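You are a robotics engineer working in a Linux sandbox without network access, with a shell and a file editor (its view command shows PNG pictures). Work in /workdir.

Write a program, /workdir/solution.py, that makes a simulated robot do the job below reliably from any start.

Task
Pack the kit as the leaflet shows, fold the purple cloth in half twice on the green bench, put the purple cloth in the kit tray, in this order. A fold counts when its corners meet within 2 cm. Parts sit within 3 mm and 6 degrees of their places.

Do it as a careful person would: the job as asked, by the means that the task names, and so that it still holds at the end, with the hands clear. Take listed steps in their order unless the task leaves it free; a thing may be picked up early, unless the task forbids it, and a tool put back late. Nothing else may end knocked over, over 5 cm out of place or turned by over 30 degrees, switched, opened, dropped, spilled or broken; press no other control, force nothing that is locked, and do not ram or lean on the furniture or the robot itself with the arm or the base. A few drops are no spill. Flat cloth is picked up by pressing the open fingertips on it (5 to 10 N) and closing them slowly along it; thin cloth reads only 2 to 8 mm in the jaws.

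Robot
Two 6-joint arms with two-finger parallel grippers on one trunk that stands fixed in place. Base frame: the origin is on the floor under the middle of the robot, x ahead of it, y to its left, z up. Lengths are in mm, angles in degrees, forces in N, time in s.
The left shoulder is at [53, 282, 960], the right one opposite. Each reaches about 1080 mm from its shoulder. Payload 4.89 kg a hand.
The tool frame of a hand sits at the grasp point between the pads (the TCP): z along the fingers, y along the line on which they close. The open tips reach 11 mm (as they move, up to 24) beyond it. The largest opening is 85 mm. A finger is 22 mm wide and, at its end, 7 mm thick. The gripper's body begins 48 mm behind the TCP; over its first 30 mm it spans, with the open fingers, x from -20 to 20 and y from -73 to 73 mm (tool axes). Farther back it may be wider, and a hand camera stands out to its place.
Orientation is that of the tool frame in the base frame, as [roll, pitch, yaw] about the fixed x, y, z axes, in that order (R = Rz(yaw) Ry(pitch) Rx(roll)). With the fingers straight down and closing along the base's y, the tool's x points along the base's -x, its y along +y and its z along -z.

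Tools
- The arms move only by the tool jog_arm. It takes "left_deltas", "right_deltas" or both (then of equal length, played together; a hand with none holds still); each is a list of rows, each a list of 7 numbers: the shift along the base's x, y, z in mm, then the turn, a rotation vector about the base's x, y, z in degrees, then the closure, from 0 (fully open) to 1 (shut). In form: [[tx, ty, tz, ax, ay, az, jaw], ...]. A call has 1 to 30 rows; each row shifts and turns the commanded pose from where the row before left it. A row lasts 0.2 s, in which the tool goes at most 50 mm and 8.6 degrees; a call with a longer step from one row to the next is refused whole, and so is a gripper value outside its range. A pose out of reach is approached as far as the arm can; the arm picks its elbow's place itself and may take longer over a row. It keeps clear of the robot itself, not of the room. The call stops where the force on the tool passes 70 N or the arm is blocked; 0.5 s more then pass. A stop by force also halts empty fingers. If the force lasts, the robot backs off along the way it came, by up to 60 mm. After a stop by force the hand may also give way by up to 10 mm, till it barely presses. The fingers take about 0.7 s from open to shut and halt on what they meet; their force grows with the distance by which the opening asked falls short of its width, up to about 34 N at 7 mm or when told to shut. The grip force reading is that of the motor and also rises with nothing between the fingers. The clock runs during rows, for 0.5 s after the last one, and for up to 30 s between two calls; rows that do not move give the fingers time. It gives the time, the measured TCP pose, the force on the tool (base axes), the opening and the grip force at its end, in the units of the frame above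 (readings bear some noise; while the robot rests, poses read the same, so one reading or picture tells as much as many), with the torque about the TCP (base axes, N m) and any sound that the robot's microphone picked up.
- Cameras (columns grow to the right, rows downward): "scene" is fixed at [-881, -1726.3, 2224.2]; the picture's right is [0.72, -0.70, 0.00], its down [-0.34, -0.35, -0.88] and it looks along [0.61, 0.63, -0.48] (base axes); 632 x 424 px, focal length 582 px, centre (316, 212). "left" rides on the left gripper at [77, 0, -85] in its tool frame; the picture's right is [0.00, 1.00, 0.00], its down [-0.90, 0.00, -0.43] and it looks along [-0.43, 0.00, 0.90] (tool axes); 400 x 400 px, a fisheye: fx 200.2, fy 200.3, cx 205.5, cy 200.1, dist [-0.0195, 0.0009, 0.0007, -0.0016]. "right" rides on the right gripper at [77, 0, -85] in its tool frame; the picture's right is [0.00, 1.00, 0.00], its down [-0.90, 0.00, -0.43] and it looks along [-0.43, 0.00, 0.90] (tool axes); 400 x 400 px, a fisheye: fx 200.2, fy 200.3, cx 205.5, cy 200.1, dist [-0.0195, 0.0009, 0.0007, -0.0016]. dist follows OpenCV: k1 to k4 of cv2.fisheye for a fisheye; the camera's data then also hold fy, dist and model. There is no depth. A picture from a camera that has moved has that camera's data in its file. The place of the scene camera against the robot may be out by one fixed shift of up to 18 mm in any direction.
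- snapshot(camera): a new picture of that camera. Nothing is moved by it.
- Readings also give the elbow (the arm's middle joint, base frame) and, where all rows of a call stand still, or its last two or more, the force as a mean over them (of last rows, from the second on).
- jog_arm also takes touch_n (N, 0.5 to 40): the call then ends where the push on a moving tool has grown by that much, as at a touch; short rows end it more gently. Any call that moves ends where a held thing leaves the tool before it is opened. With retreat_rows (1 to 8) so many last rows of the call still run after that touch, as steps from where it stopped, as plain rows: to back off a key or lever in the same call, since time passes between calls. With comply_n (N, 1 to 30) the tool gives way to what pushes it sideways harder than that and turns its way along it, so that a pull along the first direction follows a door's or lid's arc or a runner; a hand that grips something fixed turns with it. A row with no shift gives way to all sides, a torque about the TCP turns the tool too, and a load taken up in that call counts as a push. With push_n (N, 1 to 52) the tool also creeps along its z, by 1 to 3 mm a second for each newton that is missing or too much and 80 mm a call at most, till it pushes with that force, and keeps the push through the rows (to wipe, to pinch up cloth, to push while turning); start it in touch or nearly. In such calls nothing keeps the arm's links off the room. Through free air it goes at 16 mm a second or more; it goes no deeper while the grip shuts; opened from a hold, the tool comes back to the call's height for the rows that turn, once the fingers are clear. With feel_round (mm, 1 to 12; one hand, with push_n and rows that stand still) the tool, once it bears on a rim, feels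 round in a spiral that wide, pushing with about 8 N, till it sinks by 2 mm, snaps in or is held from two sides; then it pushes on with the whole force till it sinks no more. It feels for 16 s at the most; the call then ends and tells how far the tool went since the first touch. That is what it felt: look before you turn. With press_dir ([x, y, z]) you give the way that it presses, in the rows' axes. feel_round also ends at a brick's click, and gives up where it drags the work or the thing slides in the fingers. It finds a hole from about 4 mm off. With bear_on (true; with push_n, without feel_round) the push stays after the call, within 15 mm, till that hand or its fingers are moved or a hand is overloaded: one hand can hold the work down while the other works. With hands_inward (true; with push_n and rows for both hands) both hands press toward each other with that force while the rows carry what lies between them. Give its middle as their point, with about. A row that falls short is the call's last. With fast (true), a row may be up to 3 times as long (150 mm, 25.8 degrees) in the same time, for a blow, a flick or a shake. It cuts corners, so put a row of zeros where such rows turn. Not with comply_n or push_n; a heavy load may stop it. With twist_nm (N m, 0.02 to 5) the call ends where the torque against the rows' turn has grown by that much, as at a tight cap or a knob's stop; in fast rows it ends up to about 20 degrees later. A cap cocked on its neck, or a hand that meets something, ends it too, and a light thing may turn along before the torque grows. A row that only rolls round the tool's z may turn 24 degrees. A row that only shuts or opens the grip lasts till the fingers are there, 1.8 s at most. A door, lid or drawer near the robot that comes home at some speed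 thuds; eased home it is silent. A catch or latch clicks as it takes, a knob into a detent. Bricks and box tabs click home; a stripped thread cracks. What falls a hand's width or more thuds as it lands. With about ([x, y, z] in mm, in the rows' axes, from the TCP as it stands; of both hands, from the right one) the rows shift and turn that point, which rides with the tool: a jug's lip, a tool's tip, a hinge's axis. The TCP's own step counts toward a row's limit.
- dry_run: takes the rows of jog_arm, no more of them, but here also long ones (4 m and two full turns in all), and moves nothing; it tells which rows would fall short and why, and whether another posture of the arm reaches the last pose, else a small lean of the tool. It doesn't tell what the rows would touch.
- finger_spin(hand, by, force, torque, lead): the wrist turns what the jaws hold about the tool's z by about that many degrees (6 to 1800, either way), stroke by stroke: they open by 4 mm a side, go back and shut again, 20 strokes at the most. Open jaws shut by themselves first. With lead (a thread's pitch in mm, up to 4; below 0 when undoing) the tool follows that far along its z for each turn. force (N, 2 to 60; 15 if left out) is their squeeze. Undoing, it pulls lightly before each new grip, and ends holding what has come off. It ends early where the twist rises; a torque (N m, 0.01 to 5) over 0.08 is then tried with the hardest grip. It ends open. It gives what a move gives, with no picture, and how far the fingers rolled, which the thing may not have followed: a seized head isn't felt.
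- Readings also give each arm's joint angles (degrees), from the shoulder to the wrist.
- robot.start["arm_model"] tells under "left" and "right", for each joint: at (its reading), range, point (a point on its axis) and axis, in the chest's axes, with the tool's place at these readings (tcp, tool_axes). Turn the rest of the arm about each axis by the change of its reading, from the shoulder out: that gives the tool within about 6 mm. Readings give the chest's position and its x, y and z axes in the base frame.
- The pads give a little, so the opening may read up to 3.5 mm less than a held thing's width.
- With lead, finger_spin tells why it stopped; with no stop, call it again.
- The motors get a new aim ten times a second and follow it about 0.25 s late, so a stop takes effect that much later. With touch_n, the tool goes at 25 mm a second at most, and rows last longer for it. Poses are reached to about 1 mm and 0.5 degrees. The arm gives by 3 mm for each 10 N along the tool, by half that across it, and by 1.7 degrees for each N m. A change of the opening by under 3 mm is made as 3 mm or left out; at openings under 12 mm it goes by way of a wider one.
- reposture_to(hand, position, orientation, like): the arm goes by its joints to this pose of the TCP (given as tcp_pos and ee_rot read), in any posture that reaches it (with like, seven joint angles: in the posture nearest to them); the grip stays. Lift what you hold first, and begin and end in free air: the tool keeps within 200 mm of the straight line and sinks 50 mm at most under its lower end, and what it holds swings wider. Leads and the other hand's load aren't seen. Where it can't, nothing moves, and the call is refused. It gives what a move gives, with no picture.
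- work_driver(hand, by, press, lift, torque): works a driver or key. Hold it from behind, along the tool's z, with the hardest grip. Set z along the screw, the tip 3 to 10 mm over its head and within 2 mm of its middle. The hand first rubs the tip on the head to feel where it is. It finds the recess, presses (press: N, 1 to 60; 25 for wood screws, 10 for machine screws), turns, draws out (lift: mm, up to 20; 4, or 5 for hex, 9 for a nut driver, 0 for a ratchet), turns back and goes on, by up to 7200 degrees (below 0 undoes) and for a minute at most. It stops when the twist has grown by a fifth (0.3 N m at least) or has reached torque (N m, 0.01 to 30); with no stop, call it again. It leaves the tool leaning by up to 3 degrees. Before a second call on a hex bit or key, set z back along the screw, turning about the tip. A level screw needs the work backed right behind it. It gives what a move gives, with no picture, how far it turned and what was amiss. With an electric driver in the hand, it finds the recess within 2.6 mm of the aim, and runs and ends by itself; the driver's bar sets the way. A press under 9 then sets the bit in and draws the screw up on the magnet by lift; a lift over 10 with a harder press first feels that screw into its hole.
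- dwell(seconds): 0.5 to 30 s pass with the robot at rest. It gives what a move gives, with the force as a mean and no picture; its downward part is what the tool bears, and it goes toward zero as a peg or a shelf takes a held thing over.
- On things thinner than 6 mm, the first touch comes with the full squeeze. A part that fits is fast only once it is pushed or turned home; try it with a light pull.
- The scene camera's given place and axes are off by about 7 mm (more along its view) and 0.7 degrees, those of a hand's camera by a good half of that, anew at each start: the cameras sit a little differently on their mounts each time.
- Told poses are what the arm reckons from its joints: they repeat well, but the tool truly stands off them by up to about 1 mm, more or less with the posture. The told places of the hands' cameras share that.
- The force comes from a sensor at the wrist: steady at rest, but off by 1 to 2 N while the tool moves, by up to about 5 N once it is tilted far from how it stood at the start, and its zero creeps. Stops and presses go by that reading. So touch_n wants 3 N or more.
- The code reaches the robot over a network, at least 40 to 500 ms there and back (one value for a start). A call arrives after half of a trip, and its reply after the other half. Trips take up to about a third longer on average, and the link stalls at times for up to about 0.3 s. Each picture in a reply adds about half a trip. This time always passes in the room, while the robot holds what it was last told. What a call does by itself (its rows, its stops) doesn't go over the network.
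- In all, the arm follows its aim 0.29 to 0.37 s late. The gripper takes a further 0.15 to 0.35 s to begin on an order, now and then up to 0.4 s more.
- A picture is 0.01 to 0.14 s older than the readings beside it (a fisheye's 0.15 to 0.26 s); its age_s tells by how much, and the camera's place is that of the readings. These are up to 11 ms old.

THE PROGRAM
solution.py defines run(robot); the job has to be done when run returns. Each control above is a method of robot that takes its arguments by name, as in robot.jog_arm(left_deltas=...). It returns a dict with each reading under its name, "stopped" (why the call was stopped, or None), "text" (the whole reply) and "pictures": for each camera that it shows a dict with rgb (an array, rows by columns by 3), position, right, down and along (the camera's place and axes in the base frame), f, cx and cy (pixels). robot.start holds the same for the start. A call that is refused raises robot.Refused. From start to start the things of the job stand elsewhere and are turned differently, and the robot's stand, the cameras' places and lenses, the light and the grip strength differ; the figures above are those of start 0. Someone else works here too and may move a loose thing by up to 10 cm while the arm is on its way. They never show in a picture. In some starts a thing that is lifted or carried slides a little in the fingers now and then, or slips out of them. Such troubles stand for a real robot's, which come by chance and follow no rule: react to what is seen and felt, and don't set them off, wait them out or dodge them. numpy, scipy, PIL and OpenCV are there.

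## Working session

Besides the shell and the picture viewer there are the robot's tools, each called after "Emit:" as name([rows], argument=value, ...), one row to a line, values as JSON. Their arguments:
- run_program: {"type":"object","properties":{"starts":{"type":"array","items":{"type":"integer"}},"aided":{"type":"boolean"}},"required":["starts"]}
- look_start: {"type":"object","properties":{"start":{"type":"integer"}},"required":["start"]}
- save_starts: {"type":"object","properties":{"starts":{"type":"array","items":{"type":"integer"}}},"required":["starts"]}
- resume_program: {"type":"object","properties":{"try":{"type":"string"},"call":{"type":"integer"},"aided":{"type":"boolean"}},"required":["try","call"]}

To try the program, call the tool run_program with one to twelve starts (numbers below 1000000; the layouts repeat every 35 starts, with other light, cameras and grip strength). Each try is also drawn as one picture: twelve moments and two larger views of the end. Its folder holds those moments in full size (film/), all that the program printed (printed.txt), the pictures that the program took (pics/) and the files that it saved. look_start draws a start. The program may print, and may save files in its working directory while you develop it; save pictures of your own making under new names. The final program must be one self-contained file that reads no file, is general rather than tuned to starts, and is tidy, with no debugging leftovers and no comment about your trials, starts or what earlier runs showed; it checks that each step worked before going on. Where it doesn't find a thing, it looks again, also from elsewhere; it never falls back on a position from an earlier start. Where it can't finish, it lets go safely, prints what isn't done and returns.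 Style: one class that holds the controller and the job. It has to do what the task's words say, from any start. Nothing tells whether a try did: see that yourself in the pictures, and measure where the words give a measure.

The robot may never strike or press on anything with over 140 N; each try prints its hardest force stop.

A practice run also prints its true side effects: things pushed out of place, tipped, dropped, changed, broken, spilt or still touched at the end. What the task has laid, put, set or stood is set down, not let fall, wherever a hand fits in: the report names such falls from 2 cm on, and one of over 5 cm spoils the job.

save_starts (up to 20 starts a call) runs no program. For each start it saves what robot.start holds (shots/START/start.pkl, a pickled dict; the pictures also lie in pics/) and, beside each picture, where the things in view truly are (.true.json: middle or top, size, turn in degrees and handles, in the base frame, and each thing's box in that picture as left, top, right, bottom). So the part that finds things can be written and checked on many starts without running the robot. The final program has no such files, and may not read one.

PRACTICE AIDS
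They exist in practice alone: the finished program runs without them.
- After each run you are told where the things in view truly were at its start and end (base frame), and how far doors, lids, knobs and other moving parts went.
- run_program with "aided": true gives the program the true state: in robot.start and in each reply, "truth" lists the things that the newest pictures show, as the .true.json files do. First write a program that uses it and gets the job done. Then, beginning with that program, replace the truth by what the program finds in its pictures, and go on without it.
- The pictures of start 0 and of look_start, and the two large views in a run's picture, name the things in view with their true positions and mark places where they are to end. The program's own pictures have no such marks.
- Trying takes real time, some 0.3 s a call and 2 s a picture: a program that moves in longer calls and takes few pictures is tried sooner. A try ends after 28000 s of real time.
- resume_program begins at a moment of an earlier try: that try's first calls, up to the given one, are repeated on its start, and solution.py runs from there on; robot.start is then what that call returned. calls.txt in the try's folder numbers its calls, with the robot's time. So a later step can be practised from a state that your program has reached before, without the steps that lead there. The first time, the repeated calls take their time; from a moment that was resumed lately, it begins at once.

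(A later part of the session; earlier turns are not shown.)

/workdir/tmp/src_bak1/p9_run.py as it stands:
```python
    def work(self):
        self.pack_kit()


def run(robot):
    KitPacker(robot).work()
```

```bash
cd /workdir && cat src/p0_head.py src/p1_move.py src/p2_see.py
```

```text
"""Packs the sewing kit as its leaflet shows, folds the cloth twice and lays it in the tray."""
import re
from dataclasses import dataclass
from itertools import combinations, product

import cv2
import numpy as np
from scipy import ndimage
from scipy.optimize import least_squares, linear_sum_assignment
from scipy.spatial.transform import Rotation

HANDS = ("left", "right")
UP = np.array([0.0, 0.0, 1.0])
SIDE = {"left": 1, "right": -1}
ROLL = {"left": 0, "right": 180}            # the right hand works with its camera on top
CAMERA = np.array([77.0, 0.0, -85.0])       # a hand's camera in its tool frame
FINGER_TIP = 24.0                           # how far shut fingers reach beyond the TCP

# Sizes of the things, in mm. In the tray's frame u runs along the rack, to the right as the
# leaflet draws it, and v from the cloth's compartment toward the rack.
BENCH = 740.0
EDGE_BAND = 10.5        # the bare wood in front of the bench's green top
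TRAY_HALF = np.array([112.0, 145.0])
TRAY_RIM, RACK_TOP, PEG_TOP, TRAY_FLOOR = BENCH + 38, BENCH + 24, BENCH + 58, BENCH + 5
HOLE_RADIUS = 11.75
SLOTS_U = 42.0 * np.arange(-2, 3)
COMPARTMENT_V, COMPARTMENT_HALF = -59.0, np.array([106.0, 80.0])
KINDS = {
    "spool": dict(radius=17.0, height=52.0, row_v=111.5, bite=8.0, seat=RACK_TOP),
    "tube": dict(radius=12.0, height=56.0, row_v=50.0, bite=5.0, seat=TRAY_FLOOR),
}
LEAFLET_LEAN = 28.0
CARRY = BENCH + 86      # the level of a carried part's foot: over everything on the bench
PAD_SPOTS = ((0, 7), (0, 13), (4, 17))      # where on a pad to take a part: across it, along it
JAW_PLAY = 3.0          # between each open finger and a part

CLOTH = 262.0           # a side of the open cloth
CLOTH_TOP = BENCH + 1
HEM = 5.0               # the cloth beyond its outermost stripe
OVERHANG = 65.0         # how far the once folded cloth hangs over the bench's edge to be taken
CORNER_OUT = 28.0       # how far the twice folded cloth's loose corners stick out there, and which way
CORNER_WAY = 150.0
DOWNWARD = [0, 0, -1]


class Failure(Exception):
    """A step could not be done."""


@dataclass
class View:
    """A hand camera's picture, with the place and the axes (as rows) that it was taken from."""
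    rgb: np.ndarray
    origin: np.ndarray
    axes: np.ndarray
    lens: dict


@dataclass(eq=False)
class Part:
    """A spool or a tube: where it stands, on which level, and the slot that it belongs in."""
    kind: str
    colour: np.ndarray
    xy: np.ndarray
    foot: float = BENCH
    slot: int = -1
    seated: bool = False

    @property
    def radius(self):
        return KINDS[self.kind]["radius"]

    @property
    def height(self):
        return KINDS[self.kind]["height"]

    @property
    def top(self):
        return self.foot + self.height


def unit(v):
    return np.asarray(v, float) / np.linalg.norm(v)


def at(xy, z):
    """Points of the plan, raised to the height z."""
    xy = np.asarray(xy, float)[..., :2]
    return np.concatenate([xy, np.broadcast_to(z, xy.shape[:-1])[..., None]], -1)


def heading(degrees):
    a = np.radians(degrees)
    return np.stack([np.cos(a), np.sin(a)], -1)


def bearing(v):
    return float(np.degrees(np.arctan2(v[1], v[0])))


def turn(axis, degrees):
    return Rotation.from_rotvec(np.asarray(axis, float) * degrees, degrees=True).as_matrix()


def attitude(toward, lean, roll=0):
    """Tool axes for fingers that lean toward a bearing.

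    With no roll they close across that bearing, and the camera is below the leaning hand.
    """
    return turn(UP, toward) @ turn([0, -1, 0], lean) @ turn(UP, roll) @ np.diag([-1.0, 1.0, -1.0])


def plan_grid(middle, half):
    """A square of points around a middle, a millimetre apart."""
    span = np.arange(-half, half + 1.0)
    return np.stack(np.meshgrid(span, span, indexing="ij"), -1) + middle[:2]


def disc(radius):
    return cv2.getStructuringElement(cv2.MORPH_ELLIPSE, (2 * radius + 1, 2 * radius + 1))


def chroma(rgb):
    """Red and blue against green, as log ratios: the colour apart from the light's strength."""
    log = np.log(np.maximum(rgb, 0) + 10.0)
    return log[..., [0, 2]] - log[..., 1:2]


def warmth(rgb):
    return chroma(rgb) @ np.float32([1, -1])


def yellowness(rgb):
    return np.maximum(np.minimum(rgb[..., 0], rgb[..., 1]) - rgb[..., 2], 0)


PARKED = {"left": ([600, 520, 1030], attitude(0, 0)), "right": ([640, -330, 1000], attitude(50, 20, 180))}


class KitPacker:
    """The controller of the two arms and the job that they do."""

    def __init__(self, robot):
        self.robot = robot
        self.reading = robot.start
        self.gap = {hand: 85.0 for hand in HANDS}
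        self.mount = {hand: np.zeros(6) for hand in HANDS}
        self.busy = "right"
        self.parts = []
        self.tray_middle = self.tray_axes = self.leaflet_foot = self.edge = None

    # ------------------------------------------------------------------ moving

    def pose(self, hand):
        axes = Rotation.from_euler("xyz", self.reading[hand + "_ee_rot"], degrees=True).as_matrix()
        return np.array(self.reading[hand + "_tcp_pos"], float), axes

    def play(self, *legs, step=45.0, twist=8.0, **options):
        """Moves through the legs and tells whether the hands got to the end of them.

        A leg maps hands to (position, axes, gap), where None keeps what is; under "rows" it may
        name the least number of rows that it lasts.
        """
        hands = [hand for hand in HANDS if any(hand in leg for leg in legs)]
        now = {hand: (*self.pose(hand), self.gap[hand]) for hand in hands}
        rows, owners = {hand: [] for hand in hands}, []
        for number, leg in enumerate(legs):
            count, changes = leg.get("rows", 1), {}
            for hand in hands:
                old = now[hand]
                new = now[hand] = [o if n is None else n for o, n in zip(old, leg.get(hand, old))]
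                shift = np.asarray(new[0], float) - old[0]
                swing = Rotation.from_matrix(new[1] @ old[1].T).as_rotvec(degrees=True)
                count = int(np.ceil(max(count, np.linalg.norm(shift) / step, np.linalg.norm(swing) / twist)))
                changes[hand] = np.r_[shift, swing], old[2], new[2]
            owners += [number] * count
            for hand, (change, old_gap, new_gap) in changes.items():
                for gap in np.linspace(old_gap, new_gap, count + 1)[1:]:
                    rows[hand].append([*(change / count).tolist(), float(np.clip(1 - gap / 85, 0, 1))])
        for first in range(0, len(owners), 30):
            deltas = {hand + "_deltas": rows[hand][first:first + 30] for hand in hands}
            self.reading = self.robot.jog_arm(**deltas, **options)
            stop = self.reading["stopped"] or ""
            row = re.search(r"row (\d+)", stop)
            last = min(first + (int(row[1]) if row else 30), len(owners)) - 1
            for hand in hands:
                self.gap[hand] = 85 * (1 - rows[hand][last][6])
            if "left the tool" in stop:         # also told when fingers only leave the cloth that they touched
                rest = legs[owners[last]:]
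                return self.play({**dict.fromkeys(hands, (None, None, None)), **rest[0]}, *rest[1:],
                                 step=step, twist=twist, **options)
            if stop or any("out of reach" in key for key in self.reading):
                return False
        return True

    def go(self, hand, position=None, axes=None, gap=None, rows=1, **options):
        return self.play({hand: (position, axes, gap), "rows": rows}, **options)

    def settle(self, hand, position, axes):
        """Takes out what is left of a move's error."""
        for _ in range(3):
            here, turned = self.pose(hand)
            if (np.linalg.norm(here - position) < 0.3
                    and Rotation.from_matrix(turned @ axes.T).magnitude() < np.radians(0.2)):
                break
            self.go(hand, position, axes, rows=2)

    def look(self, hand):
        self.reading = self.robot.dwell(seconds=0.5)        # a picture lags, so come to rest first
        self.view = self.as_view(hand, self.robot.snapshot(camera=hand)["pictures"][hand])
        return self.view

    def look_from(self, hand, place, axes):
        """Brings the hand's camera to a place, or as near to it as the arm gets, and looks."""
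        self.go(hand, np.asarray(place, float) - axes @ CAMERA, axes)
        return self.look(hand)

    @staticmethod
    def in_reach(hand, position, axes):
        """Whether the arm gets to the pose without being stretched out or wound up at the wrist."""
        side = SIDE[hand]
        wrist = position - 241.8 * axes[:, 2] - [60, 420 * side, 960]
        across = np.hypot(*wrist[:2])
        if across < 250:
            return False
        forward = at(heading(bearing(wrist) + side * np.degrees(np.arcsin(133.7 / across))), 0)
        link = unit(np.cross(axes[:, 2], np.cross(UP, forward)))
        forearm = wrist - 100 * link
        roll = np.degrees(np.arctan2(axes[:, 1] @ link, -axes[:, 0] @ link))
        return bool(np.hypot(forearm @ forward, forearm[2]) < 803 and -120 < roll < 170)

    # ------------------------------------------------------------------ seeing

    def as_view(self, hand, picture):
        """The picture with the camera's place corrected by the mount's measured error."""
        axes = np.array([picture[k] for k in ("right", "down", "along")], float)
        origin, axes = self.remount(np.array(picture["position"], float), axes, self.mount[hand])
        return View(np.asarray(picture["rgb"], np.float32), origin, axes, picture)

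    @staticmethod
    def remount(origin, axes, error):
        return origin + error[:3] @ axes, turn(error[3:], 1) @ axes

    @staticmethod
    def sample(view, points):
        """The colours in which a two-dimensional array of points in the room appears."""
        q = (points - view.origin) @ view.axes.T
        off_axis = np.hypot(q[..., 0], q[..., 1]) + 1e-9
        angle = np.arctan2(off_axis, q[..., 2])
        lens = view.lens
        spread = angle * np.polyval([*lens["dist"][::-1], 1.0], angle ** 2) / off_axis
        cols = (lens["cx"] + lens["f"] * spread * q[..., 0]).astype(np.float32)
        rows = (lens["cy"] + lens["fy"] * spread * q[..., 1]).astype(np.float32)
        return cv2.remap(view.rgb, cols, rows, cv2.INTER_CUBIC)

    def plan_view(self, view, z, middle, half):
        """The picture laid out on the level z, and the x and y of each of its pixels."""
        grid = plan_grid(middle, half)
        return self.sample(view, at(grid, z)), grid

    @staticmethod
    def ring_mean(image, inner, outer):
        span = np.arange(-int(outer) - 1, int(outer) + 2)
        r = np.hypot(span[:, None], span)
        kernel = np.clip(np.minimum(r - inner, outer - r) + 0.5, 0, 1).astype(np.float32)
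        return cv2.filter2D(image, -1, kernel / kernel.sum())

    @staticmethod
    def peaks(score, least, grid, most=14):
        found = np.argwhere((score == ndimage.maximum_filter(score, 21)) & (score > least))
        found = found[np.argsort(-score[tuple(found.T)])][:most]
        return [grid[tuple(k)] for k in found]

    def ring_colour(self, view, xy, z, radii):
        points = xy + np.asarray(radii, float)[:, None, None] * heading(np.arange(0, 360, 15))
        return np.median(self.sample(view, at(points, z)).reshape(-1, 3), 0)

    def fit_circle(self, view, kind, xy, z):
        """The middle of a hole or of a part's top near xy, from its edges; None if there is none."""
        xy = np.array(xy[:2], float)
        start = xy.copy()
        offsets = np.arange(-6, 6.01, 0.25)
        edges = {"hole": [(HOLE_RADIUS, 1)], "tube": [(11.8, 1)], "spool": [(8.9, -1), (14.0, 1)]}[kind]
        faint = {"hole": 0.1, "tube": 2.0, "spool": 0.4}[kind]
        for window in (4.0, 2.5, 1.5, 1.2):
            spokes = heading(np.arange(0, 360, 7.5))
            if kind == "tube":      # toward the camera the cap's side hides the edge of its top
                away = (xy - view.origin[:2]) / (view.origin[2] - z)
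                spokes = spokes[spokes @ away > -0.03]
                own = self.ring_colour(view, xy, z, [2, 4, 6])
            misses, strengths = [], []
            for radius, sign in edges:
                rgb = self.sample(view, at(xy + spokes[:, None] * (radius + offsets)[:, None], z))
                if kind == "tube":
                    level = np.linalg.norm(rgb - own, axis=-1)
                    level += 60 * np.linalg.norm(chroma(rgb) - chroma(own), axis=-1)
                else:
                    level = yellowness(rgb) if kind == "spool" else np.sqrt(np.maximum(rgb.sum(-1), 1))
                slope = np.maximum(sign * ndimage.gaussian_filter1d(level, 1.5, order=1), 0)
                weight = (slope * np.exp(-0.5 * (offsets / window) ** 2)) ** 4 + 1e-12
                misses.append(weight @ offsets / weight.sum(1))
                strengths.append(weight.max(1) ** 0.25)
            misses, strengths = np.concatenate(misses), np.concatenate(strengths)
            terms = np.c_[np.tile(spokes, (len(edges), 1)), np.repeat(np.eye(len(edges)), len(spokes), 0)]
            clear = np.minimum(strengths / min(np.median(strengths), 3 * faint), 1)
            weight = clear
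            for _ in range(6):
                normal = terms.T @ (terms * weight[:, None]) + np.diag([0.1, 0.1] + [4.0] * len(edges))
                fit = np.linalg.solve(normal, terms.T @ (weight * misses))
                left = misses - terms @ fit
                weight = clear / (1 + (left / 0.4) ** 2)
            xy += fit[:2]
        on_circle = np.mean((np.abs(left) < 0.7) & (clear > 0.3))
        self.dbg = (on_circle, fit[2:], np.median(strengths))
        if (on_circle < 0.65 or np.abs(fit[2:]).max() > 1.3 or np.median(strengths) < faint
                or np.linalg.norm(xy - start) > 9):
            return None
        return xy

    def find_holes(self, view, middle, half):
        image, grid = self.plan_view(view, RACK_TOP, middle, half)
        light = np.log(np.maximum(image.mean(-1), 0) + 10)
        around = self.ring_mean(light, 13.5, 16.5)
        uneven = np.sqrt(np.maximum(self.ring_mean(light ** 2, 13.5, 16.5) - around ** 2, 0))
        score = around - self.ring_mean(light, -1, 10) - 1.5 * uneven
        fits = [self.fit_circle(view, "hole", xy, RACK_TOP) for xy in self.peaks(score, 0.25, grid)]
        return [xy for xy in fits if xy is not None]

    def find_tops(self, view, kind, foot, middle, half):
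        """The parts of one kind that stand upright on the level foot, as (xy, colour)."""
        z = foot + KINDS[kind]["height"]
        image, grid = self.plan_view(view, z, middle, half)
        if kind == "spool":
            span = np.arange(-16, 17)
            r = np.hypot(span[:, None], span)
            rings = np.exp(-0.5 * ((r - 7.3) / 1.8) ** 2) + 0.7 * np.exp(-0.5 * ((r - 15.2) / 1.5) ** 2)
            rings = np.where(r < 16.5, rings - rings[r < 16.5].mean(), 0).astype(np.float32)
            yellow = yellowness(image)
            spread = self.ring_mean(yellow ** 2, -1, 16.5) - self.ring_mean(yellow, -1, 16.5) ** 2
            score = cv2.filter2D(yellow, -1, rings / np.sqrt((rings ** 2).sum() * (r < 16.5).sum()))
            guesses = self.peaks(score / np.sqrt(np.maximum(spread, 0) + 9), 0.35, grid)
        else:
            tint = chroma(image)
            inside = self.ring_mean(tint, -1, 9.5)
            uneven = np.sqrt(np.maximum(self.ring_mean(tint ** 2, -1, 9.5) - inside ** 2, 0).sum(-1))
            contrast = np.linalg.norm(inside - self.ring_mean(tint, 13, 17), axis=-1)
            guesses = self.peaks(contrast - 1.5 * uneven, 0.12, grid, 24)
        tops = []
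        for guess in guesses:
            xy = self.fit_circle(view, kind, guess, z)
            if xy is None or any(np.linalg.norm(xy - other) < 15 for other, _ in tops):
                continue
            colour = self.top_colour(view, kind, xy, z)
            if colour is not None:
                tops.append((xy, colour))
        return tops

    def top_colour(self, view, kind, xy, z):
        """The tint of a part's top and, for a spool, its lightness against its own yellow ring."""
        if kind == "tube":
            rgb = self.ring_colour(view, xy, z, [2, 5, 8])
            return np.r_[chroma(rgb), 0.0] if np.linalg.norm(chroma(rgb)) > 0.45 else None
        rgb = self.ring_colour(view, xy, z, [11, 12])
        ring = self.ring_colour(view, xy, z, [7, 8])
        return np.r_[chroma(rgb), np.log((rgb.mean() + 10) / (ring.mean() + 10))]
```

```bash
cd /workdir && cat src/p3_plan.py src/p4_survey.py
```

```text
    # ------------------------------------------------------------------ planning grasps

    def on_tray(self, u, v):
        return self.tray_middle + np.stack(np.broadcast_arrays(u, v), -1) @ self.tray_axes

    def slot_place(self, kind, slot):
        return self.on_tray(SLOTS_U[slot], KINDS[kind]["row_v"])

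    @staticmethod
    def hand_shape(gap):
        """Points on the outside of a hand, in its tool frame."""
        half = gap / 2
        blocks = [  # half width, inner and outer side, from and to along the fingers
            (11, half, half + 7, -15, 22), (14, half + 5, half + 22, -30, -18), (18, half, half + 30, -48, -32),
            (20, 0, max(half + 30, 62), -78, -48), (42, 0, 45, -160, -80), (60, 0, 60, -290, -170)]
        points = [[x, side * y, z] for width, inner, outer, back, front in blocks for side in (-1, 1)
                  for x in (-width, 0, width) for y in (inner, outer) for z in np.linspace(back, front, 5)]
        return np.array(points + [CAMERA + 22 * side * d for d in np.eye(3) for side in (-1, 1)])

    def clearance(self, part, xy, points):
        """The room between points of a hand and everything but the part, which is to stand at xy."""
        posts = [(*other.xy, other.radius, other.top) for other in self.parts
                 if part is None or (other.kind, other.slot) != (part.kind, part.slot)]
        posts += [(*peg, 5, PEG_TOP) for peg in self.slot_place("spool", np.arange(5))
                  if np.linalg.norm(peg - xy) > 10]
        posts = np.array(posts)[:, None]
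        low = points[points[:, 2] < CARRY + 10]
        by_posts = np.maximum(np.linalg.norm(low[:, :2] - posts[..., :2], axis=-1) - posts[..., 2],
                              low[:, 2] - posts[..., 3])
        outside = (np.abs((low[:, :2] - self.tray_middle) @ self.tray_axes.T) - TRAY_HALF).max(1)
        by_walls = np.maximum(np.maximum(outside, -outside - 6), low[:, 2] - TRAY_RIM)
        leaflet = self.leaflet_foot - 8 + (points[:, 2] - BENCH) * np.tan(np.radians(LEAFLET_LEAN))
        return float(min(by_posts.min(initial=99), by_walls.min(initial=99), (leaflet - points[:, 0]).min()))

    def best_approach(self, hand, part, xy, top, lean, grip):
        """The most room that a hand can have with the part's top at a place, and its axes for that."""
        flipped = hand == "right"
        shape = self.hand_shape(2 * part.radius + 2 * JAW_PLAY)
        best = (-np.inf, None)
        for toward in range(10, 131, 5) if flipped else range(-120, 31, 5):
            axes = attitude(toward, lean, ROLL[hand])
            tcp = at(xy, top) - axes @ grip
            if self.in_reach(hand, tcp, axes) and self.in_reach(hand, tcp + 80 * UP, axes):
                room = self.clearance(part, xy, tcp + shape @ axes.T)
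                room = min(room, 6) + 0.05 * min(room, 20) - 0.004 * abs(abs(toward) - 65)
                if room > best[0]:
                    best = (room, axes)
        return best

    def plan_transfer(self, hand, part, xy, foot):
        """How to take the part and stand it at xy: the tool's axes at either end, which have one
        lean so that the part stays upright, and the place of the part's top in the tool frame."""
        best = (1.0, None)
        flipped = hand == "right"
        for lean in range(15, 51, 5) if flipped else (5, 15, 25):
            up = attitude(0, lean, ROLL[hand])[2]
            for rank, (across, along) in enumerate(PAD_SPOTS):
                grip = np.array([across if flipped else -across, 0, along]) + KINDS[part.kind]["bite"] * up
                room_to, put = self.best_approach(hand, part, xy, foot + part.height, lean, grip)
                if room_to > best[0]:
                    room_from, take = self.best_approach(hand, part, part.xy, part.top, lean, grip)
                    worth = min(room_from, room_to) - 0.03 * abs(lean - 35) - 0.7 * rank
                    if worth > best[0]:
                        best = (worth, (take, put, grip))
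                        self.dbg = min(room_from, room_to), rank
        return best[1]

    # ------------------------------------------------------------------ the tray, the parts, the leaflet

    def find_row(self, view):
        """The rack's five holes, or the tubes in them, in a row; None if not all of them show."""
        middle = view.origin[:2] + view.axes[2, :2] * 100
        points = self.find_holes(view, middle, 340)
        if any(part.seated and part.kind == "tube" for part in self.parts):
            points += [xy for xy, _ in self.find_tops(view, "tube", TRAY_FLOOR, middle, 340)]
        for first, last in combinations(points, 2):
            if abs(np.linalg.norm(last - first) / np.ptp(SLOTS_U) - 1) < 0.1:
                row = np.linspace(first, last, 5)
                misses = np.linalg.norm(row[:, None] - np.array(points), axis=-1)
                if misses.min(1).max() < 4:
                    return np.array(points)[misses.argmin(1)]
        return None

    def compartment_side(self, view, row):
        """The side of the row on which the tray goes on for the longer way: 1 left, -1 right, 0 unclear."""
        along = unit(row[-1] - row[0])
        across = np.array([-along[1], along[0]])
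        wood = np.median(warmth(self.sample(view, at((row[1:] + row[:-1])[None] / 2, RACK_TOP))))

        def wooden(us, side):
            spots = row[2] + np.array(us)[:, None, None] * along + side * np.arange(115, 180, 8)[:, None] * across
            return np.mean(warmth(self.sample(view, at(spots, TRAY_RIM))) > wood - 0.35)

        left, right = (wooden((-90, -45, 0, 45, 90), side) - wooden((-130, 130), side) for side in (1, -1))
        return np.sign(left - right) if max(left, right) > 0.7 and abs(left - right) > 0.25 else 0

    def set_tray(self, middle, yaw):
        self.tray_middle, self.tray_axes = np.asarray(middle), heading(np.array([yaw, yaw + 90]))

    def find_tray(self, hand):
        """Looks over the bench till the rack shows; gives the view and the row of holes in it."""
        axes = attitude(50, 25, 180) if hand == "right" else attitude(-10, 10)
        places = [(790, 40, 1040), (700, 120, 1040), (830, 150, 1040), (720, -80, 1040), (850, -40, 1000)]
        if self.tray_middle is not None:
            places.insert(0, (*self.tray_middle - [10, 30 if hand == "right" else -30], 1020))
        for place in places:
            view = self.look_from(hand, place, axes)
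            row = self.find_row(view)
            side = 0 if row is None else self.compartment_side(view, row)
            if side:
                row = row[::-1] if side > 0 else row
                yaw = bearing(row[-1] - row[0])
                self.set_tray(row.mean(0) - KINDS["tube"]["row_v"] * heading(yaw + 90), yaw)
                return view, row
        raise Failure("the kit tray is not to be seen")

    def calibrate(self, hand):
        """Finds how the hand's camera sits on its mount, from views of the rack from several sides."""
        if hand == "right":
            sides = [((-10, -40, 950), attitude(100, 30, 180)), ((-20, -30, 950), attitude(45, 42, 180)),
                     ((-60, 30, 990), attitude(60, 10, 180))]
        else:
            sides = [((-10, 110, 970), attitude(-90, 10)), ((-110, 40, 960), attitude(-10, 10)),
                     ((-70, -40, 1000), attitude(35, 0))]
        sights = [self.find_tray(hand)]
        for offset, axes in sides * 2:
            view = self.look_from(hand, at(self.slot_place("tube", 2), 0) + offset, axes)
            row = self.find_row(view)
            if row is not None and (row[-1] - row[0]) @ self.tray_axes[0] < 0:
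                row = row[::-1]
            if row is not None and np.linalg.norm(row[2] - sights[0][1][2]) < 14:
                sights.append((view, row))
            else:
                again = self.find_tray(hand)
                if np.linalg.norm(again[1][2] - sights[0][1][2]) > 4:       # the tray has been moved
                    sights = [again]
            if len(sights) == 4:
                break
        rays = [(at(row, self.row_levels()) - view.origin) @ view.axes.T for view, row in sights]

        def misfit(x):
            self.set_tray(x[6:8], x[8])
            misses = [x[:6] / [4, 4, 7, 0.4, 0.4, 0.4]]
            for (view, _), ray in zip(sights, rays):
                origin, axes = self.remount(view.origin, view.axes, x[:6])
                ray = ray @ axes
                seen = origin[:2] + ray[:, :2] * ((self.row_levels() - origin[2]) / ray[:, 2])[:, None]
                off = seen - self.slot_place("tube", np.arange(5))
                misses += [off.mean(0) / 0.4, (off - off.mean(0)).ravel() / 0.25]
            return np.concatenate(misses)

        start = np.r_[np.zeros(6), self.tray_middle, bearing(self.tray_axes[0])]
        found = least_squares(misfit, start, loss="soft_l1").x
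        self.set_tray(found[6:8], found[8])
        self.mount[hand] = self.mount[hand] + found[:6]

    def row_levels(self):
        """The level of what shows in each slot of the tubes' row: the hole's rim or a tube's top."""
        levels = np.full(5, RACK_TOP)
        for part in self.parts:
            if part.seated and part.kind == "tube":
                levels[part.slot] = part.top
        return levels

    def track_tray(self, view, near):
        """Corrects the tray's place from the holes and parts that show around a point of it."""
        marks = [("hole", self.slot_place("tube", slot), RACK_TOP, 1.0)
                 for slot in np.flatnonzero(self.row_levels() == RACK_TOP)]
        marks += [(part.kind, self.slot_place(part.kind, part.slot), part.top, 0.1)
                  for part in self.parts if part.seated]
        pairs = [(xy, self.fit_circle(view, kind, xy, z), trust / (1 + (np.linalg.norm(xy - near) / 80) ** 2))
                 for kind, xy, z, trust in marks]
        pairs = [pair for pair in pairs if pair[1] is not None]
        if len(pairs) < 2:
            return False
        expected, seen, weight = (np.array(column) for column in zip(*pairs))
        was, now = np.average(expected, 0, weight), np.average(seen, 0, weight)
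        a, b = expected - was, seen - now
        angle = np.arctan2(weight @ (a[:, 0] * b[:, 1] - a[:, 1] * b[:, 0]), weight @ (a * b).sum(1) + 600)
        spin = turn(UP, np.degrees(angle))[:2, :2]
        if np.average(np.linalg.norm(a @ spin.T - b, axis=1), weights=weight) > 1.5:
            return False
        self.set_tray(now + spin @ (self.tray_middle - was), bearing(self.tray_axes[0]) + np.degrees(angle))
        for part in self.parts:
            if part.seated:
                part.xy = self.slot_place(part.kind, part.slot)
        return True

    def standing_parts(self, view, foot=BENCH):
        """The parts that stand upright on a level, well inside the view."""
        middle = view.origin[:2] + view.axes[2, :2] * 60
        found = [Part(kind, colour, xy, foot) for kind in KINDS
                 for xy, colour in self.find_tops(view, kind, foot, middle, 1.15 * (view.origin[2] - foot))]

        def is_side_of(part, other):
            body = (view.origin[:2] - other.xy) * other.height / (view.origin[2] - foot)
            share = np.clip((part.xy - other.xy) @ body / (body @ body + 1e-6), 0, 1)
            return (part.kind == "tube" and (share > 0 or other.kind == "spool")
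                    and np.linalg.norm(other.xy + share * body - part.xy) < other.radius + 3)

        def on_level(part):
            return (np.abs(self.tray_axes @ (part.xy - self.tray_middle)) < TRAY_HALF).all() == (foot > BENCH)

        return [part for part in found if on_level(part)
                and np.linalg.norm(part.xy - view.origin[:2]) < 1.1 * (view.origin[2] - part.top)
                and not any(other is not part and is_side_of(part, other) for other in found)]

    def survey(self):
        """Looks over the bench's right end from one place after another.

        After each look it yields the view and the parts that two views so far agree on.
        """
        once, twice = [], []
        for place, toward in (((760, -190, 1060), 25), ((790, -290, 1010), 80), ((720, -90, 1010), 40),
                              ((870, -190, 1010), 35), ((660, -260, 1010), 25), ((780, -420, 1010), 60),
                              ((840, -300, 990), 25), ((840, -90, 990), 60), ((680, -150, 990), 90)):
            view = self.look_from("right", place, attitude(toward, 25, 180))
            seen = self.standing_parts(view)
            for part in seen:
                if any(self.alike(part, other) and np.linalg.norm(part.xy - other.xy) < 6 for other in once):
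                    twice = [other for other in twice if not self.alike(part, other)
                             and np.linalg.norm(part.xy - other.xy) > 20] + [part]
            once += seen
            yield view, twice

    def find_parts(self):
        """Finds the five spools and the five tubes; gives the views that it took."""
        views = []
        for view, parts in self.survey():
            views.append(view)
            if all(sum(part.kind == kind for part in parts) == 5 for kind in KINDS):
                self.parts = parts
                return views
        raise Failure("five spools and five tubes are not to be seen")

    def find_again(self, part):
        """Looks for a part that is not where it was, and notes where the other loose ones are now."""
        for _, parts in self.survey():
            found = False
            for seen in parts:
                known = min((other for other in self.parts if other.kind == seen.kind),
                            key=lambda other: self.colour_gap(seen, other))
                if not known.seated:
                    known.xy, known.foot = seen.xy, seen.foot
                    found |= known is part
            if found:
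                return
        raise Failure(f"a {part.kind} is lost")

    @staticmethod
    def colour_gap(part, other):
        return np.linalg.norm((part.colour - other.colour) * [1, 0.6, 0.8])

    def alike(self, part, other):
        return part.kind == other.kind and self.colour_gap(part, other) < 0.33

    def find_drawing(self, view):
        """The leaflet's drawing of the kit from above: its place, and its colours by kind and slot."""
        lean = np.radians(LEAFLET_LEAN)
        right, up = np.array([0.0, -1.0, 0.0]), np.array([np.sin(lean), 0.0, np.cos(lean)])
        corner = np.array([(self.leaflet_foot or 980) - 40 * np.tan(lean), view.origin[1] + 330, BENCH - 40])

        def in_room(pixels):
            return corner + pixels[..., :1] * right + pixels[..., 1:] * up

        page = self.sample(view, in_room(np.stack(np.meshgrid(np.arange(660.0), np.arange(380.0)), -1)))
        warm = cv2.GaussianBlur(warmth(page), (0, 0), 1)
        light = page.min(-1)
        brown = (warm - np.median(warm[light >= np.percentile(light, 85)]) > 0.24) & (page.max(-1) > 35)
        brown = cv2.morphologyEx(brown.astype(np.uint8), cv2.MORPH_OPEN, np.ones((3, 3)))
        for outline in cv2.findContours(brown, cv2.RETR_EXTERNAL, cv2.CHAIN_APPROX_SIMPLE)[0]:
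            hull = cv2.convexHull(outline)
            middle, size, angle = cv2.minAreaRect(hull)
            if not (50 < min(size) < 130 and abs(max(size) / min(size) - 1.3) < 0.2
                    and cv2.contourArea(hull) > 0.88 * size[0] * size[1]):
                continue
            box = cv2.boxPoints((middle, size, angle))
            box = hull[np.linalg.norm(hull[:, 0] - box[:, None], axis=-1).argmin(1), 0].astype(np.float32)
            for start in range(4):
                corners = np.roll(box, start, 0)
                if np.linalg.norm(corners[1] - corners[0]) > np.linalg.norm(corners[2] - corners[1]):
                    continue
                to_page = cv2.getPerspectiveTransform(
                    np.float32(TRAY_HALF * [[-1, -1], [1, -1], [1, 1], [-1, 1]]), corners)

                def dots(v, radius, warp=to_page):
                    spots = np.c_[SLOTS_U, np.full(5, v)][:, None] + radius * heading(np.arange(0, 360, 20))
                    return np.median(self.sample(view, in_room(cv2.perspectiveTransform(spots, warp))), 1)

                rack, tubes = dots(79, 4), dots(KINDS["tube"]["row_v"], 3)
                spools = dots(KINDS["spool"]["row_v"], 10)
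                if (np.ptp(chroma(rack), axis=0).max() < 0.2
                        and np.linalg.norm(chroma(tubes) - chroma(rack), axis=1).min() > 0.2):
                    ray = in_room(np.array(middle)) - view.origin
                    place = view.origin + ray * (BENCH + 56 - view.origin[2]) / ray[2]
                    return place, {"tube": np.c_[chroma(tubes), np.zeros(5)],
                                   "spool": np.c_[chroma(spools), np.log(spools.mean(1) / rack.mean(1))]}
        return None

    def read_leaflet(self, views):
        """Gives each part its slot, by the colours in the leaflet's drawing of the kit from above."""
        sights = [sight for sight in map(self.find_drawing, views) if sight]
        place = sights[0][0] if sights else np.array([1000.0, -170.0, BENCH + 56])
        for offset in ((-125, -20, 170), (-130, -70, 170), (-130, 40, 180), (-190, -130, 230), (-190, 110, 230)):
            sight = self.find_drawing(self.look_from("right", place + offset, attitude(25, 55, 180)))
            if sight is None:
                continue
            self.leaflet_foot = sight[0][0] - 56 * np.tan(np.radians(LEAFLET_LEAN))
            agreement = []
            for kind, drawn in sight[1].items():
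                parts = [part for part in self.parts if part.kind == kind]
                drawn, real = (c - c.mean(0) for c in (drawn, np.array([part.colour for part in parts])))
                likeness = real @ drawn.T / np.linalg.norm(real) / np.linalg.norm(drawn)
                rows, slots = linear_sum_assignment(likeness, maximize=True)
                agreement.append(likeness[rows, slots].sum())
                for part, slot in zip(parts, slots):
                    part.slot = int(slot)
            self.dbg = agreement
            if min(agreement) > 0.85:
                return
        raise Failure("the leaflet cannot be read")
```

```bash
cd /workdir && cat src/p5_kit.py src/p6_cloth_see.py src/p9_run.py
```

```text
    # ------------------------------------------------------------------ packing the kit

    def park(self, hand):
        self.rise(hand, CARRY + 30)
        self.go(hand, *PARKED[hand], 85)

    def rise(self, hand, level):
        here = self.pose(hand)[0]
        return here[2] >= level or self.go(hand, at(here, level), step=30)

    def spot_part(self, view, part, radius):
        """The middle of a part's top if it shows within some distance of where it should be."""
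        for xy, colour in self.find_tops(view, part.kind, part.foot, part.xy, radius + 20):
            seen = Part(part.kind, colour, xy)
            known = min((other for other in self.parts if other.kind == part.kind),
                        key=lambda other: self.colour_gap(seen, other))
            if known is part and np.linalg.norm(xy - part.xy) < radius:
                return xy
        return None

    def take(self, hand, part, axes, grip):
        """Closes the fingers on a standing part and lifts it; False if it is not there."""
        def tcp(above=0.0):
            return at(part.xy, part.top + above) - axes @ grip

        opening = 2 * (part.radius + JAW_PLAY)
        self.rise(hand, CARRY + 30)
        self.go(hand, at(tcp(), CARRY + 35), axes, opening + 20)
        xy = self.spot_part(self.look(hand), part, 12)
        if xy is None:
            return False
        part.xy = xy
        self.go(hand, tcp(28), axes, opening, rows=3)
        xy = self.spot_part(self.look(hand), part, 5)
        if xy is None:
            return False
        part.xy = xy
        self.go(hand, tcp(28), axes)
        if not self.go(hand, tcp(), axes, step=5, touch_n=6):
            self.rise(hand, CARRY + 30)
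            return False
        self.settle(hand, tcp(), axes)
        self.go(hand, gap=0)
        if abs(self.reading[hand + "_finger_gap"] - 2 * part.radius) > 4:
            self.go(hand, gap=opening)
            self.rise(hand, CARRY + 30)
            return False
        return self.go(hand, tcp(CARRY - part.foot), step=25)

    def holds(self, hand, part):
        return self.reading[hand + "_finger_gap"] > 2 * part.radius - 6

    def insert(self, hand, part, axes, grip):
        """Stands the held part on its peg or in its hole and lets go; False if it is lost on the way."""
        seat = KINDS[part.kind]["seat"]
        behind = heading(bearing(axes[:, 0]))       # stop short of the rack, so that the part does not hide it
        for distance in (85, 120, 60):
            self.go(hand, at(self.slot_place("tube", part.slot) - distance * behind, CARRY + part.height)
                    - axes @ grip, axes, step=35)
            view = self.look(hand)
            if not self.holds(hand, part):
                return False
            if self.track_tray(view, self.slot_place(part.kind, part.slot)):
                break
            self.find_tray(hand)
        else:
            raise Failure("the rack is not to be made out")
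        here, turned = self.pose(hand)
        top = here + turned @ grip
        xy = self.fit_circle(view, part.kind, top, top[2])
        self.dbg = None if xy is None else (xy - top[:2]).round(1)
        if xy is not None:
            grip = turned.T @ (at(xy, top[2]) - here)

        def tcp(foot):
            return at(self.slot_place(part.kind, part.slot), foot + part.height) - axes @ grip

        entry = (PEG_TOP if part.kind == "spool" else RACK_TOP) + 5
        self.play({hand: (tcp(CARRY), axes, None)}, {hand: (tcp(entry), axes, None)}, step=20)
        self.settle(hand, tcp(entry), axes)
        self.go(hand, tcp(seat - 3), axes, step=3, touch_n=5)
        self.note("down", hand, self.pose(hand)[0] - tcp(seat))
        if self.pose(hand)[0][2] > tcp(seat + 4)[2] and self.holds(hand, part):
            self.go(hand, rows=10, push_n=8, press_dir=[0, 0, -1], feel_round=4)
            self.note("felt", hand, self.pose(hand)[0] - tcp(seat))
        self.release(hand, part)
        return True

    def release(self, hand, part):
        self.go(hand, gap=2 * (part.radius + JAW_PLAY))
        self.go(hand, self.pose(hand)[0] + 55 * UP, step=20)

    def is_seated(self, hand, part):
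        """Checks by sight that the part stands in its slot, and notes that."""
        placed = Part(part.kind, part.colour, self.slot_place(part.kind, part.slot), KINDS[part.kind]["seat"])
        xy = self.fit_circle(self.look(hand), part.kind, placed.xy, placed.top)
        self.note("seated", hand, None if xy is None else self.tray_axes @ (xy - placed.xy))
        if xy is not None and np.linalg.norm(xy - placed.xy) < 3.5:
            part.xy, part.foot, part.seated = placed.xy, placed.foot, True
        return part.seated

    def use(self, hand):
        """Gets the other hand out of the way."""
        if hand != self.busy:
            self.park(self.busy)
            self.busy = hand

    def hand_over(self, part):
        """Stands a part in the tray's empty compartment, where the other hand can take it over."""
        for u, v in ((-40, -40), (0, -50), (-40, -70), (30, -60), (-70, -60)):
            there = Part(part.kind, part.colour, self.on_tray(u, v), TRAY_FLOOR, part.slot)
            plan = self.plan_transfer("right", part, there.xy, there.foot)
            if plan and self.plan_packing("left", there):
                take, put, grip = plan
                self.use("right")
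                if not self.take("right", part, take, grip):
                    return False
                self.go("right", at(there.xy, CARRY + part.height) - put @ grip, put, step=35)
                self.go("right", at(there.xy, there.top + 12) - put @ grip, put, step=20)
                held = self.holds("right", part)
                self.go("right", at(there.xy, there.top - 3) - put @ grip, put, step=3, touch_n=5)
                self.release("right", part)
                part.xy, part.foot = there.xy, there.foot
                return held
        raise Failure(f"no hand can bring a {part.kind} to its place")

    def plan_packing(self, hand, part):
        return self.plan_transfer(hand, part, self.slot_place(part.kind, part.slot), KINDS[part.kind]["seat"])

    def pack_part(self, part):
        for _ in range(6):
            hand, plan = next(((hand, plan) for hand in ("right", "left") if (plan := self.plan_packing(hand, part))),
                              (None, None))
            if plan is None:
                if self.hand_over(part):
                    continue
            else:
                take, put, grip = plan
                self.use(hand)
                if (self.take(hand, part, take, grip) and self.insert(hand, part, put, grip)
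                        and self.is_seated(hand, part)):
                    return
            self.use("right")
            self.go("right", gap=85)
            self.find_again(part)
        raise Failure(f"a {part.kind} does not go into its place")

    def pack_kit(self):
        self.calibrate("left")
        self.play({"left": (*PARKED["left"], None), "right": ([700, -220, 1000], attitude(-70, 0), None)},
                  {"right": ([720, -100, 980], attitude(50, 25, 180), None)})
        self.calibrate("right")
        self.read_leaflet(self.find_parts())
        for kind in KINDS:
            for part in sorted((part for part in self.parts if part.kind == kind),
                               key=lambda part: -self.slot_place(kind, part.slot)[1]):
                self.pack_part(part)
        self.use("left")

    # ------------------------------------------------------------------ seeing the cloth

    @staticmethod
    def purple(image):
        tint = chroma(image)
        return (tint.sum(-1) > 0.6) & (tint[..., 1] > tint[..., 0]) & (tint[..., 0] > 0)

    def cloth_outline(self, view, points, least=4000):
        """Those of a plane's grid of points that lie on the cloth's outline; None if no cloth shows."""
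        image = self.sample(view, points)
        tint, purple = chroma(image), self.purple(image)
        labels = ndimage.label(cv2.morphologyEx(purple.astype(np.uint8), cv2.MORPH_CLOSE, disc(6)))[0]
        body = labels == np.bincount(labels[purple], minlength=2)[1:].argmax() + 1
        if body.sum() < least:
            return None
        bench = (tint[..., 0] < -0.15) & (tint[..., 1] > -0.45)
        blue = image[..., 2] - image[..., 1] * (np.exp(np.median(tint[bench, 1])) if bench.sum() > 200 else 0.85)
        hem = (cv2.dilate(body.astype(np.uint8), disc(9)) > 0) & (blue > 0.45 * np.median(blue[body & purple]))
        whole = cv2.morphologyEx((body | hem).astype(np.uint8), cv2.MORPH_CLOSE, disc(3))
        outline = max(cv2.findContours(whole, cv2.RETR_EXTERNAL, cv2.CHAIN_APPROX_NONE)[0], key=cv2.contourArea)
        return points[outline[:, 0, 1], outline[:, 0, 0]]

    @staticmethod
    def corner(outline, direction):
        """The corner of an outline that points in a direction."""
        reach = outline @ direction
        return np.average(outline, 0, np.exp(reach - reach.max())) + 4.0 * direction

    def cloth_corners(self, view, middle, half, z=CLOTH_TOP):
        """The corners of the lying cloth: near left, near right, far right, far left; or None."""
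        outline = self.cloth_outline(view, at(plan_grid(middle, half), z))
        if outline is None or np.abs(outline[:, :2] - middle[:2]).max() > half - 2:
            return None
        yaw = (cv2.minAreaRect(outline[:, :2].astype(np.float32))[2] + 45) % 90 - 45
        return np.array([self.corner(outline[:, :2], way) for way in heading(yaw + np.array([135, 225, 315, 45]))])

    def see_cloth(self, near=None, height=220):
        """The corners of the cloth on the bench, from a view that is right above it and shows all of it."""
        places = [] if near is None else [at(near, BENCH + height) - [15, 0, 0]]
        places += [(800, 400, 1060), (720, 300, 1080), (760, 540, 1080), (880, 330, 1040)]
        self.go("left", gap=85)
        for place in places:
            for _ in range(3):
                view = self.look_from("left", place, attitude(0, 0))
                corners = self.cloth_corners(view, view.origin, 330)
                if corners is None:
                    break
                middle, nearest = corners.mean(0), corners[:, 0].min()
                if (np.linalg.norm(middle - view.origin[:2]) < 70
                        and view.origin[0] - nearest < 0.61 * (view.origin[2] - BENCH)):
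                    return corners
                place = (min(middle[0], nearest + 0.5 * height), middle[1], BENCH + height)
        raise Failure("the cloth is not to be seen")

    def stripes_lie_across(self, corners):
        """Whether the newest view shows the open cloth's stripes running from left to right."""
        share = np.linspace(0.1, 0.9, 160)[:, None]
        left, right = (corners[near] + share * (corners[far] - corners[near]) for near, far in ((0, 3), (1, 2)))
        light = self.sample(self.view, at(left[:, None] + share * (right - left)[:, None], CLOTH_TOP))[..., 1]
        return np.abs(np.diff(light, axis=0)).mean() > np.abs(np.diff(light, axis=1)).mean()

    def find_edge(self, y):
        """Finds how far ahead the bench's near edge is, from right above it."""
        x = 615.0
        for shift in (0, 60, -60, 120):
            view = self.look_from("left", (x, y + shift, 960), attitude(0, 0))
            image, grid = self.plan_view(view, BENCH, view.origin, 130)
            green = chroma(image).sum(-1) < -0.2
            green &= chroma(image)[..., 0] < -0.12
            if green.mean() < 0.05:
                x += 60
                continue
            level = image[..., 1] - image[..., 0]
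            top = ndimage.binary_opening(level > 0.4 * np.median(level[green]), np.ones((7, 1)))
            starts = grid[top.argmax(0), 0, 0][top.any(0)]
            x = float(np.percentile(starts, 30))
            if abs(x - view.origin[0]) < 40 and np.mean(np.abs(starts - x) < 4) > 0.35:
                self.edge = x - EDGE_BAND
                return
        raise Failure("the bench's edge is not to be seen")

    def see_flap(self, y):
        """How far left the corner of the cloth is that hangs over the bench's edge near y, or None.

        The end of the outermost stripe stands out better against the floor than the hem does.
        """
        view = self.look_from("left", (self.edge - 120, y, 875), attitude(0, 0))
        points = np.insert(plan_grid(np.array([y, BENCH - 85]), 50), 0, self.edge - 3, -1)
        image = self.sample(view, points)
        beside = cv2.dilate(self.purple(image).astype(np.uint8), disc(7)) > 0
        ridges = ndimage.white_tophat(image[..., 1] + image[..., 2], (11, 1)) * beside
        stripes = ndimage.binary_opening(ridges > 0.4 * ridges.max(), np.ones((1, 6)))
        return self.corner(points[stripes], unit([0, 1, -1]))[1] + HEM if stripes.sum() > 40 else None

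    def see_corner(self, view, near, way):
        """The corner of the lying cloth that should be near a point and point along a bearing, or None."""
        outline = self.cloth_outline(view, at(plan_grid(near, 40), CLOTH_TOP), 300)
        corner = None if outline is None else self.corner(outline[:, :2], heading(way))
        return corner if corner is not None and np.abs(corner - near).max() < 30 else None

    # ------------------------------------------------------------------ the job

    def let_go(self):
        """Sets down what a hand may hold, opens the hands and lifts them clear."""
        for hand in HANDS:
            here = self.pose(hand)[0]
            if self.gap[hand] < 1 and self.reading[hand + "_finger_gap"] > 0.7 and here[2] > BENCH + 30:
                self.go(hand, at(here, BENCH + 30), step=5, touch_n=5)
            self.go(hand, gap=max(self.gap[hand], 45))
            if self.edge is not None and here[2] < BENCH:
                self.go(hand, self.pose(hand)[0] - 90 * self.pose(hand)[1][:, 2], step=20)
            self.rise(hand, CARRY + 80)

    def work(self):
        steps = {"packing the kit": self.pack_kit, "folding the cloth": self.fold_cloth,
                 "putting the cloth in the tray": self.stow_cloth}
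        for number, step in enumerate(steps.values()):
            try:
                step()
            except (Failure, self.robot.Refused) as trouble:
                print(f"Not done: {', '.join(list(steps)[number:])} ({trouble}).")
                self.let_go()
                return
        print("The kit is packed, and the folded cloth lies in the tray.")


def run(robot):
    KitPacker(robot).work()
```

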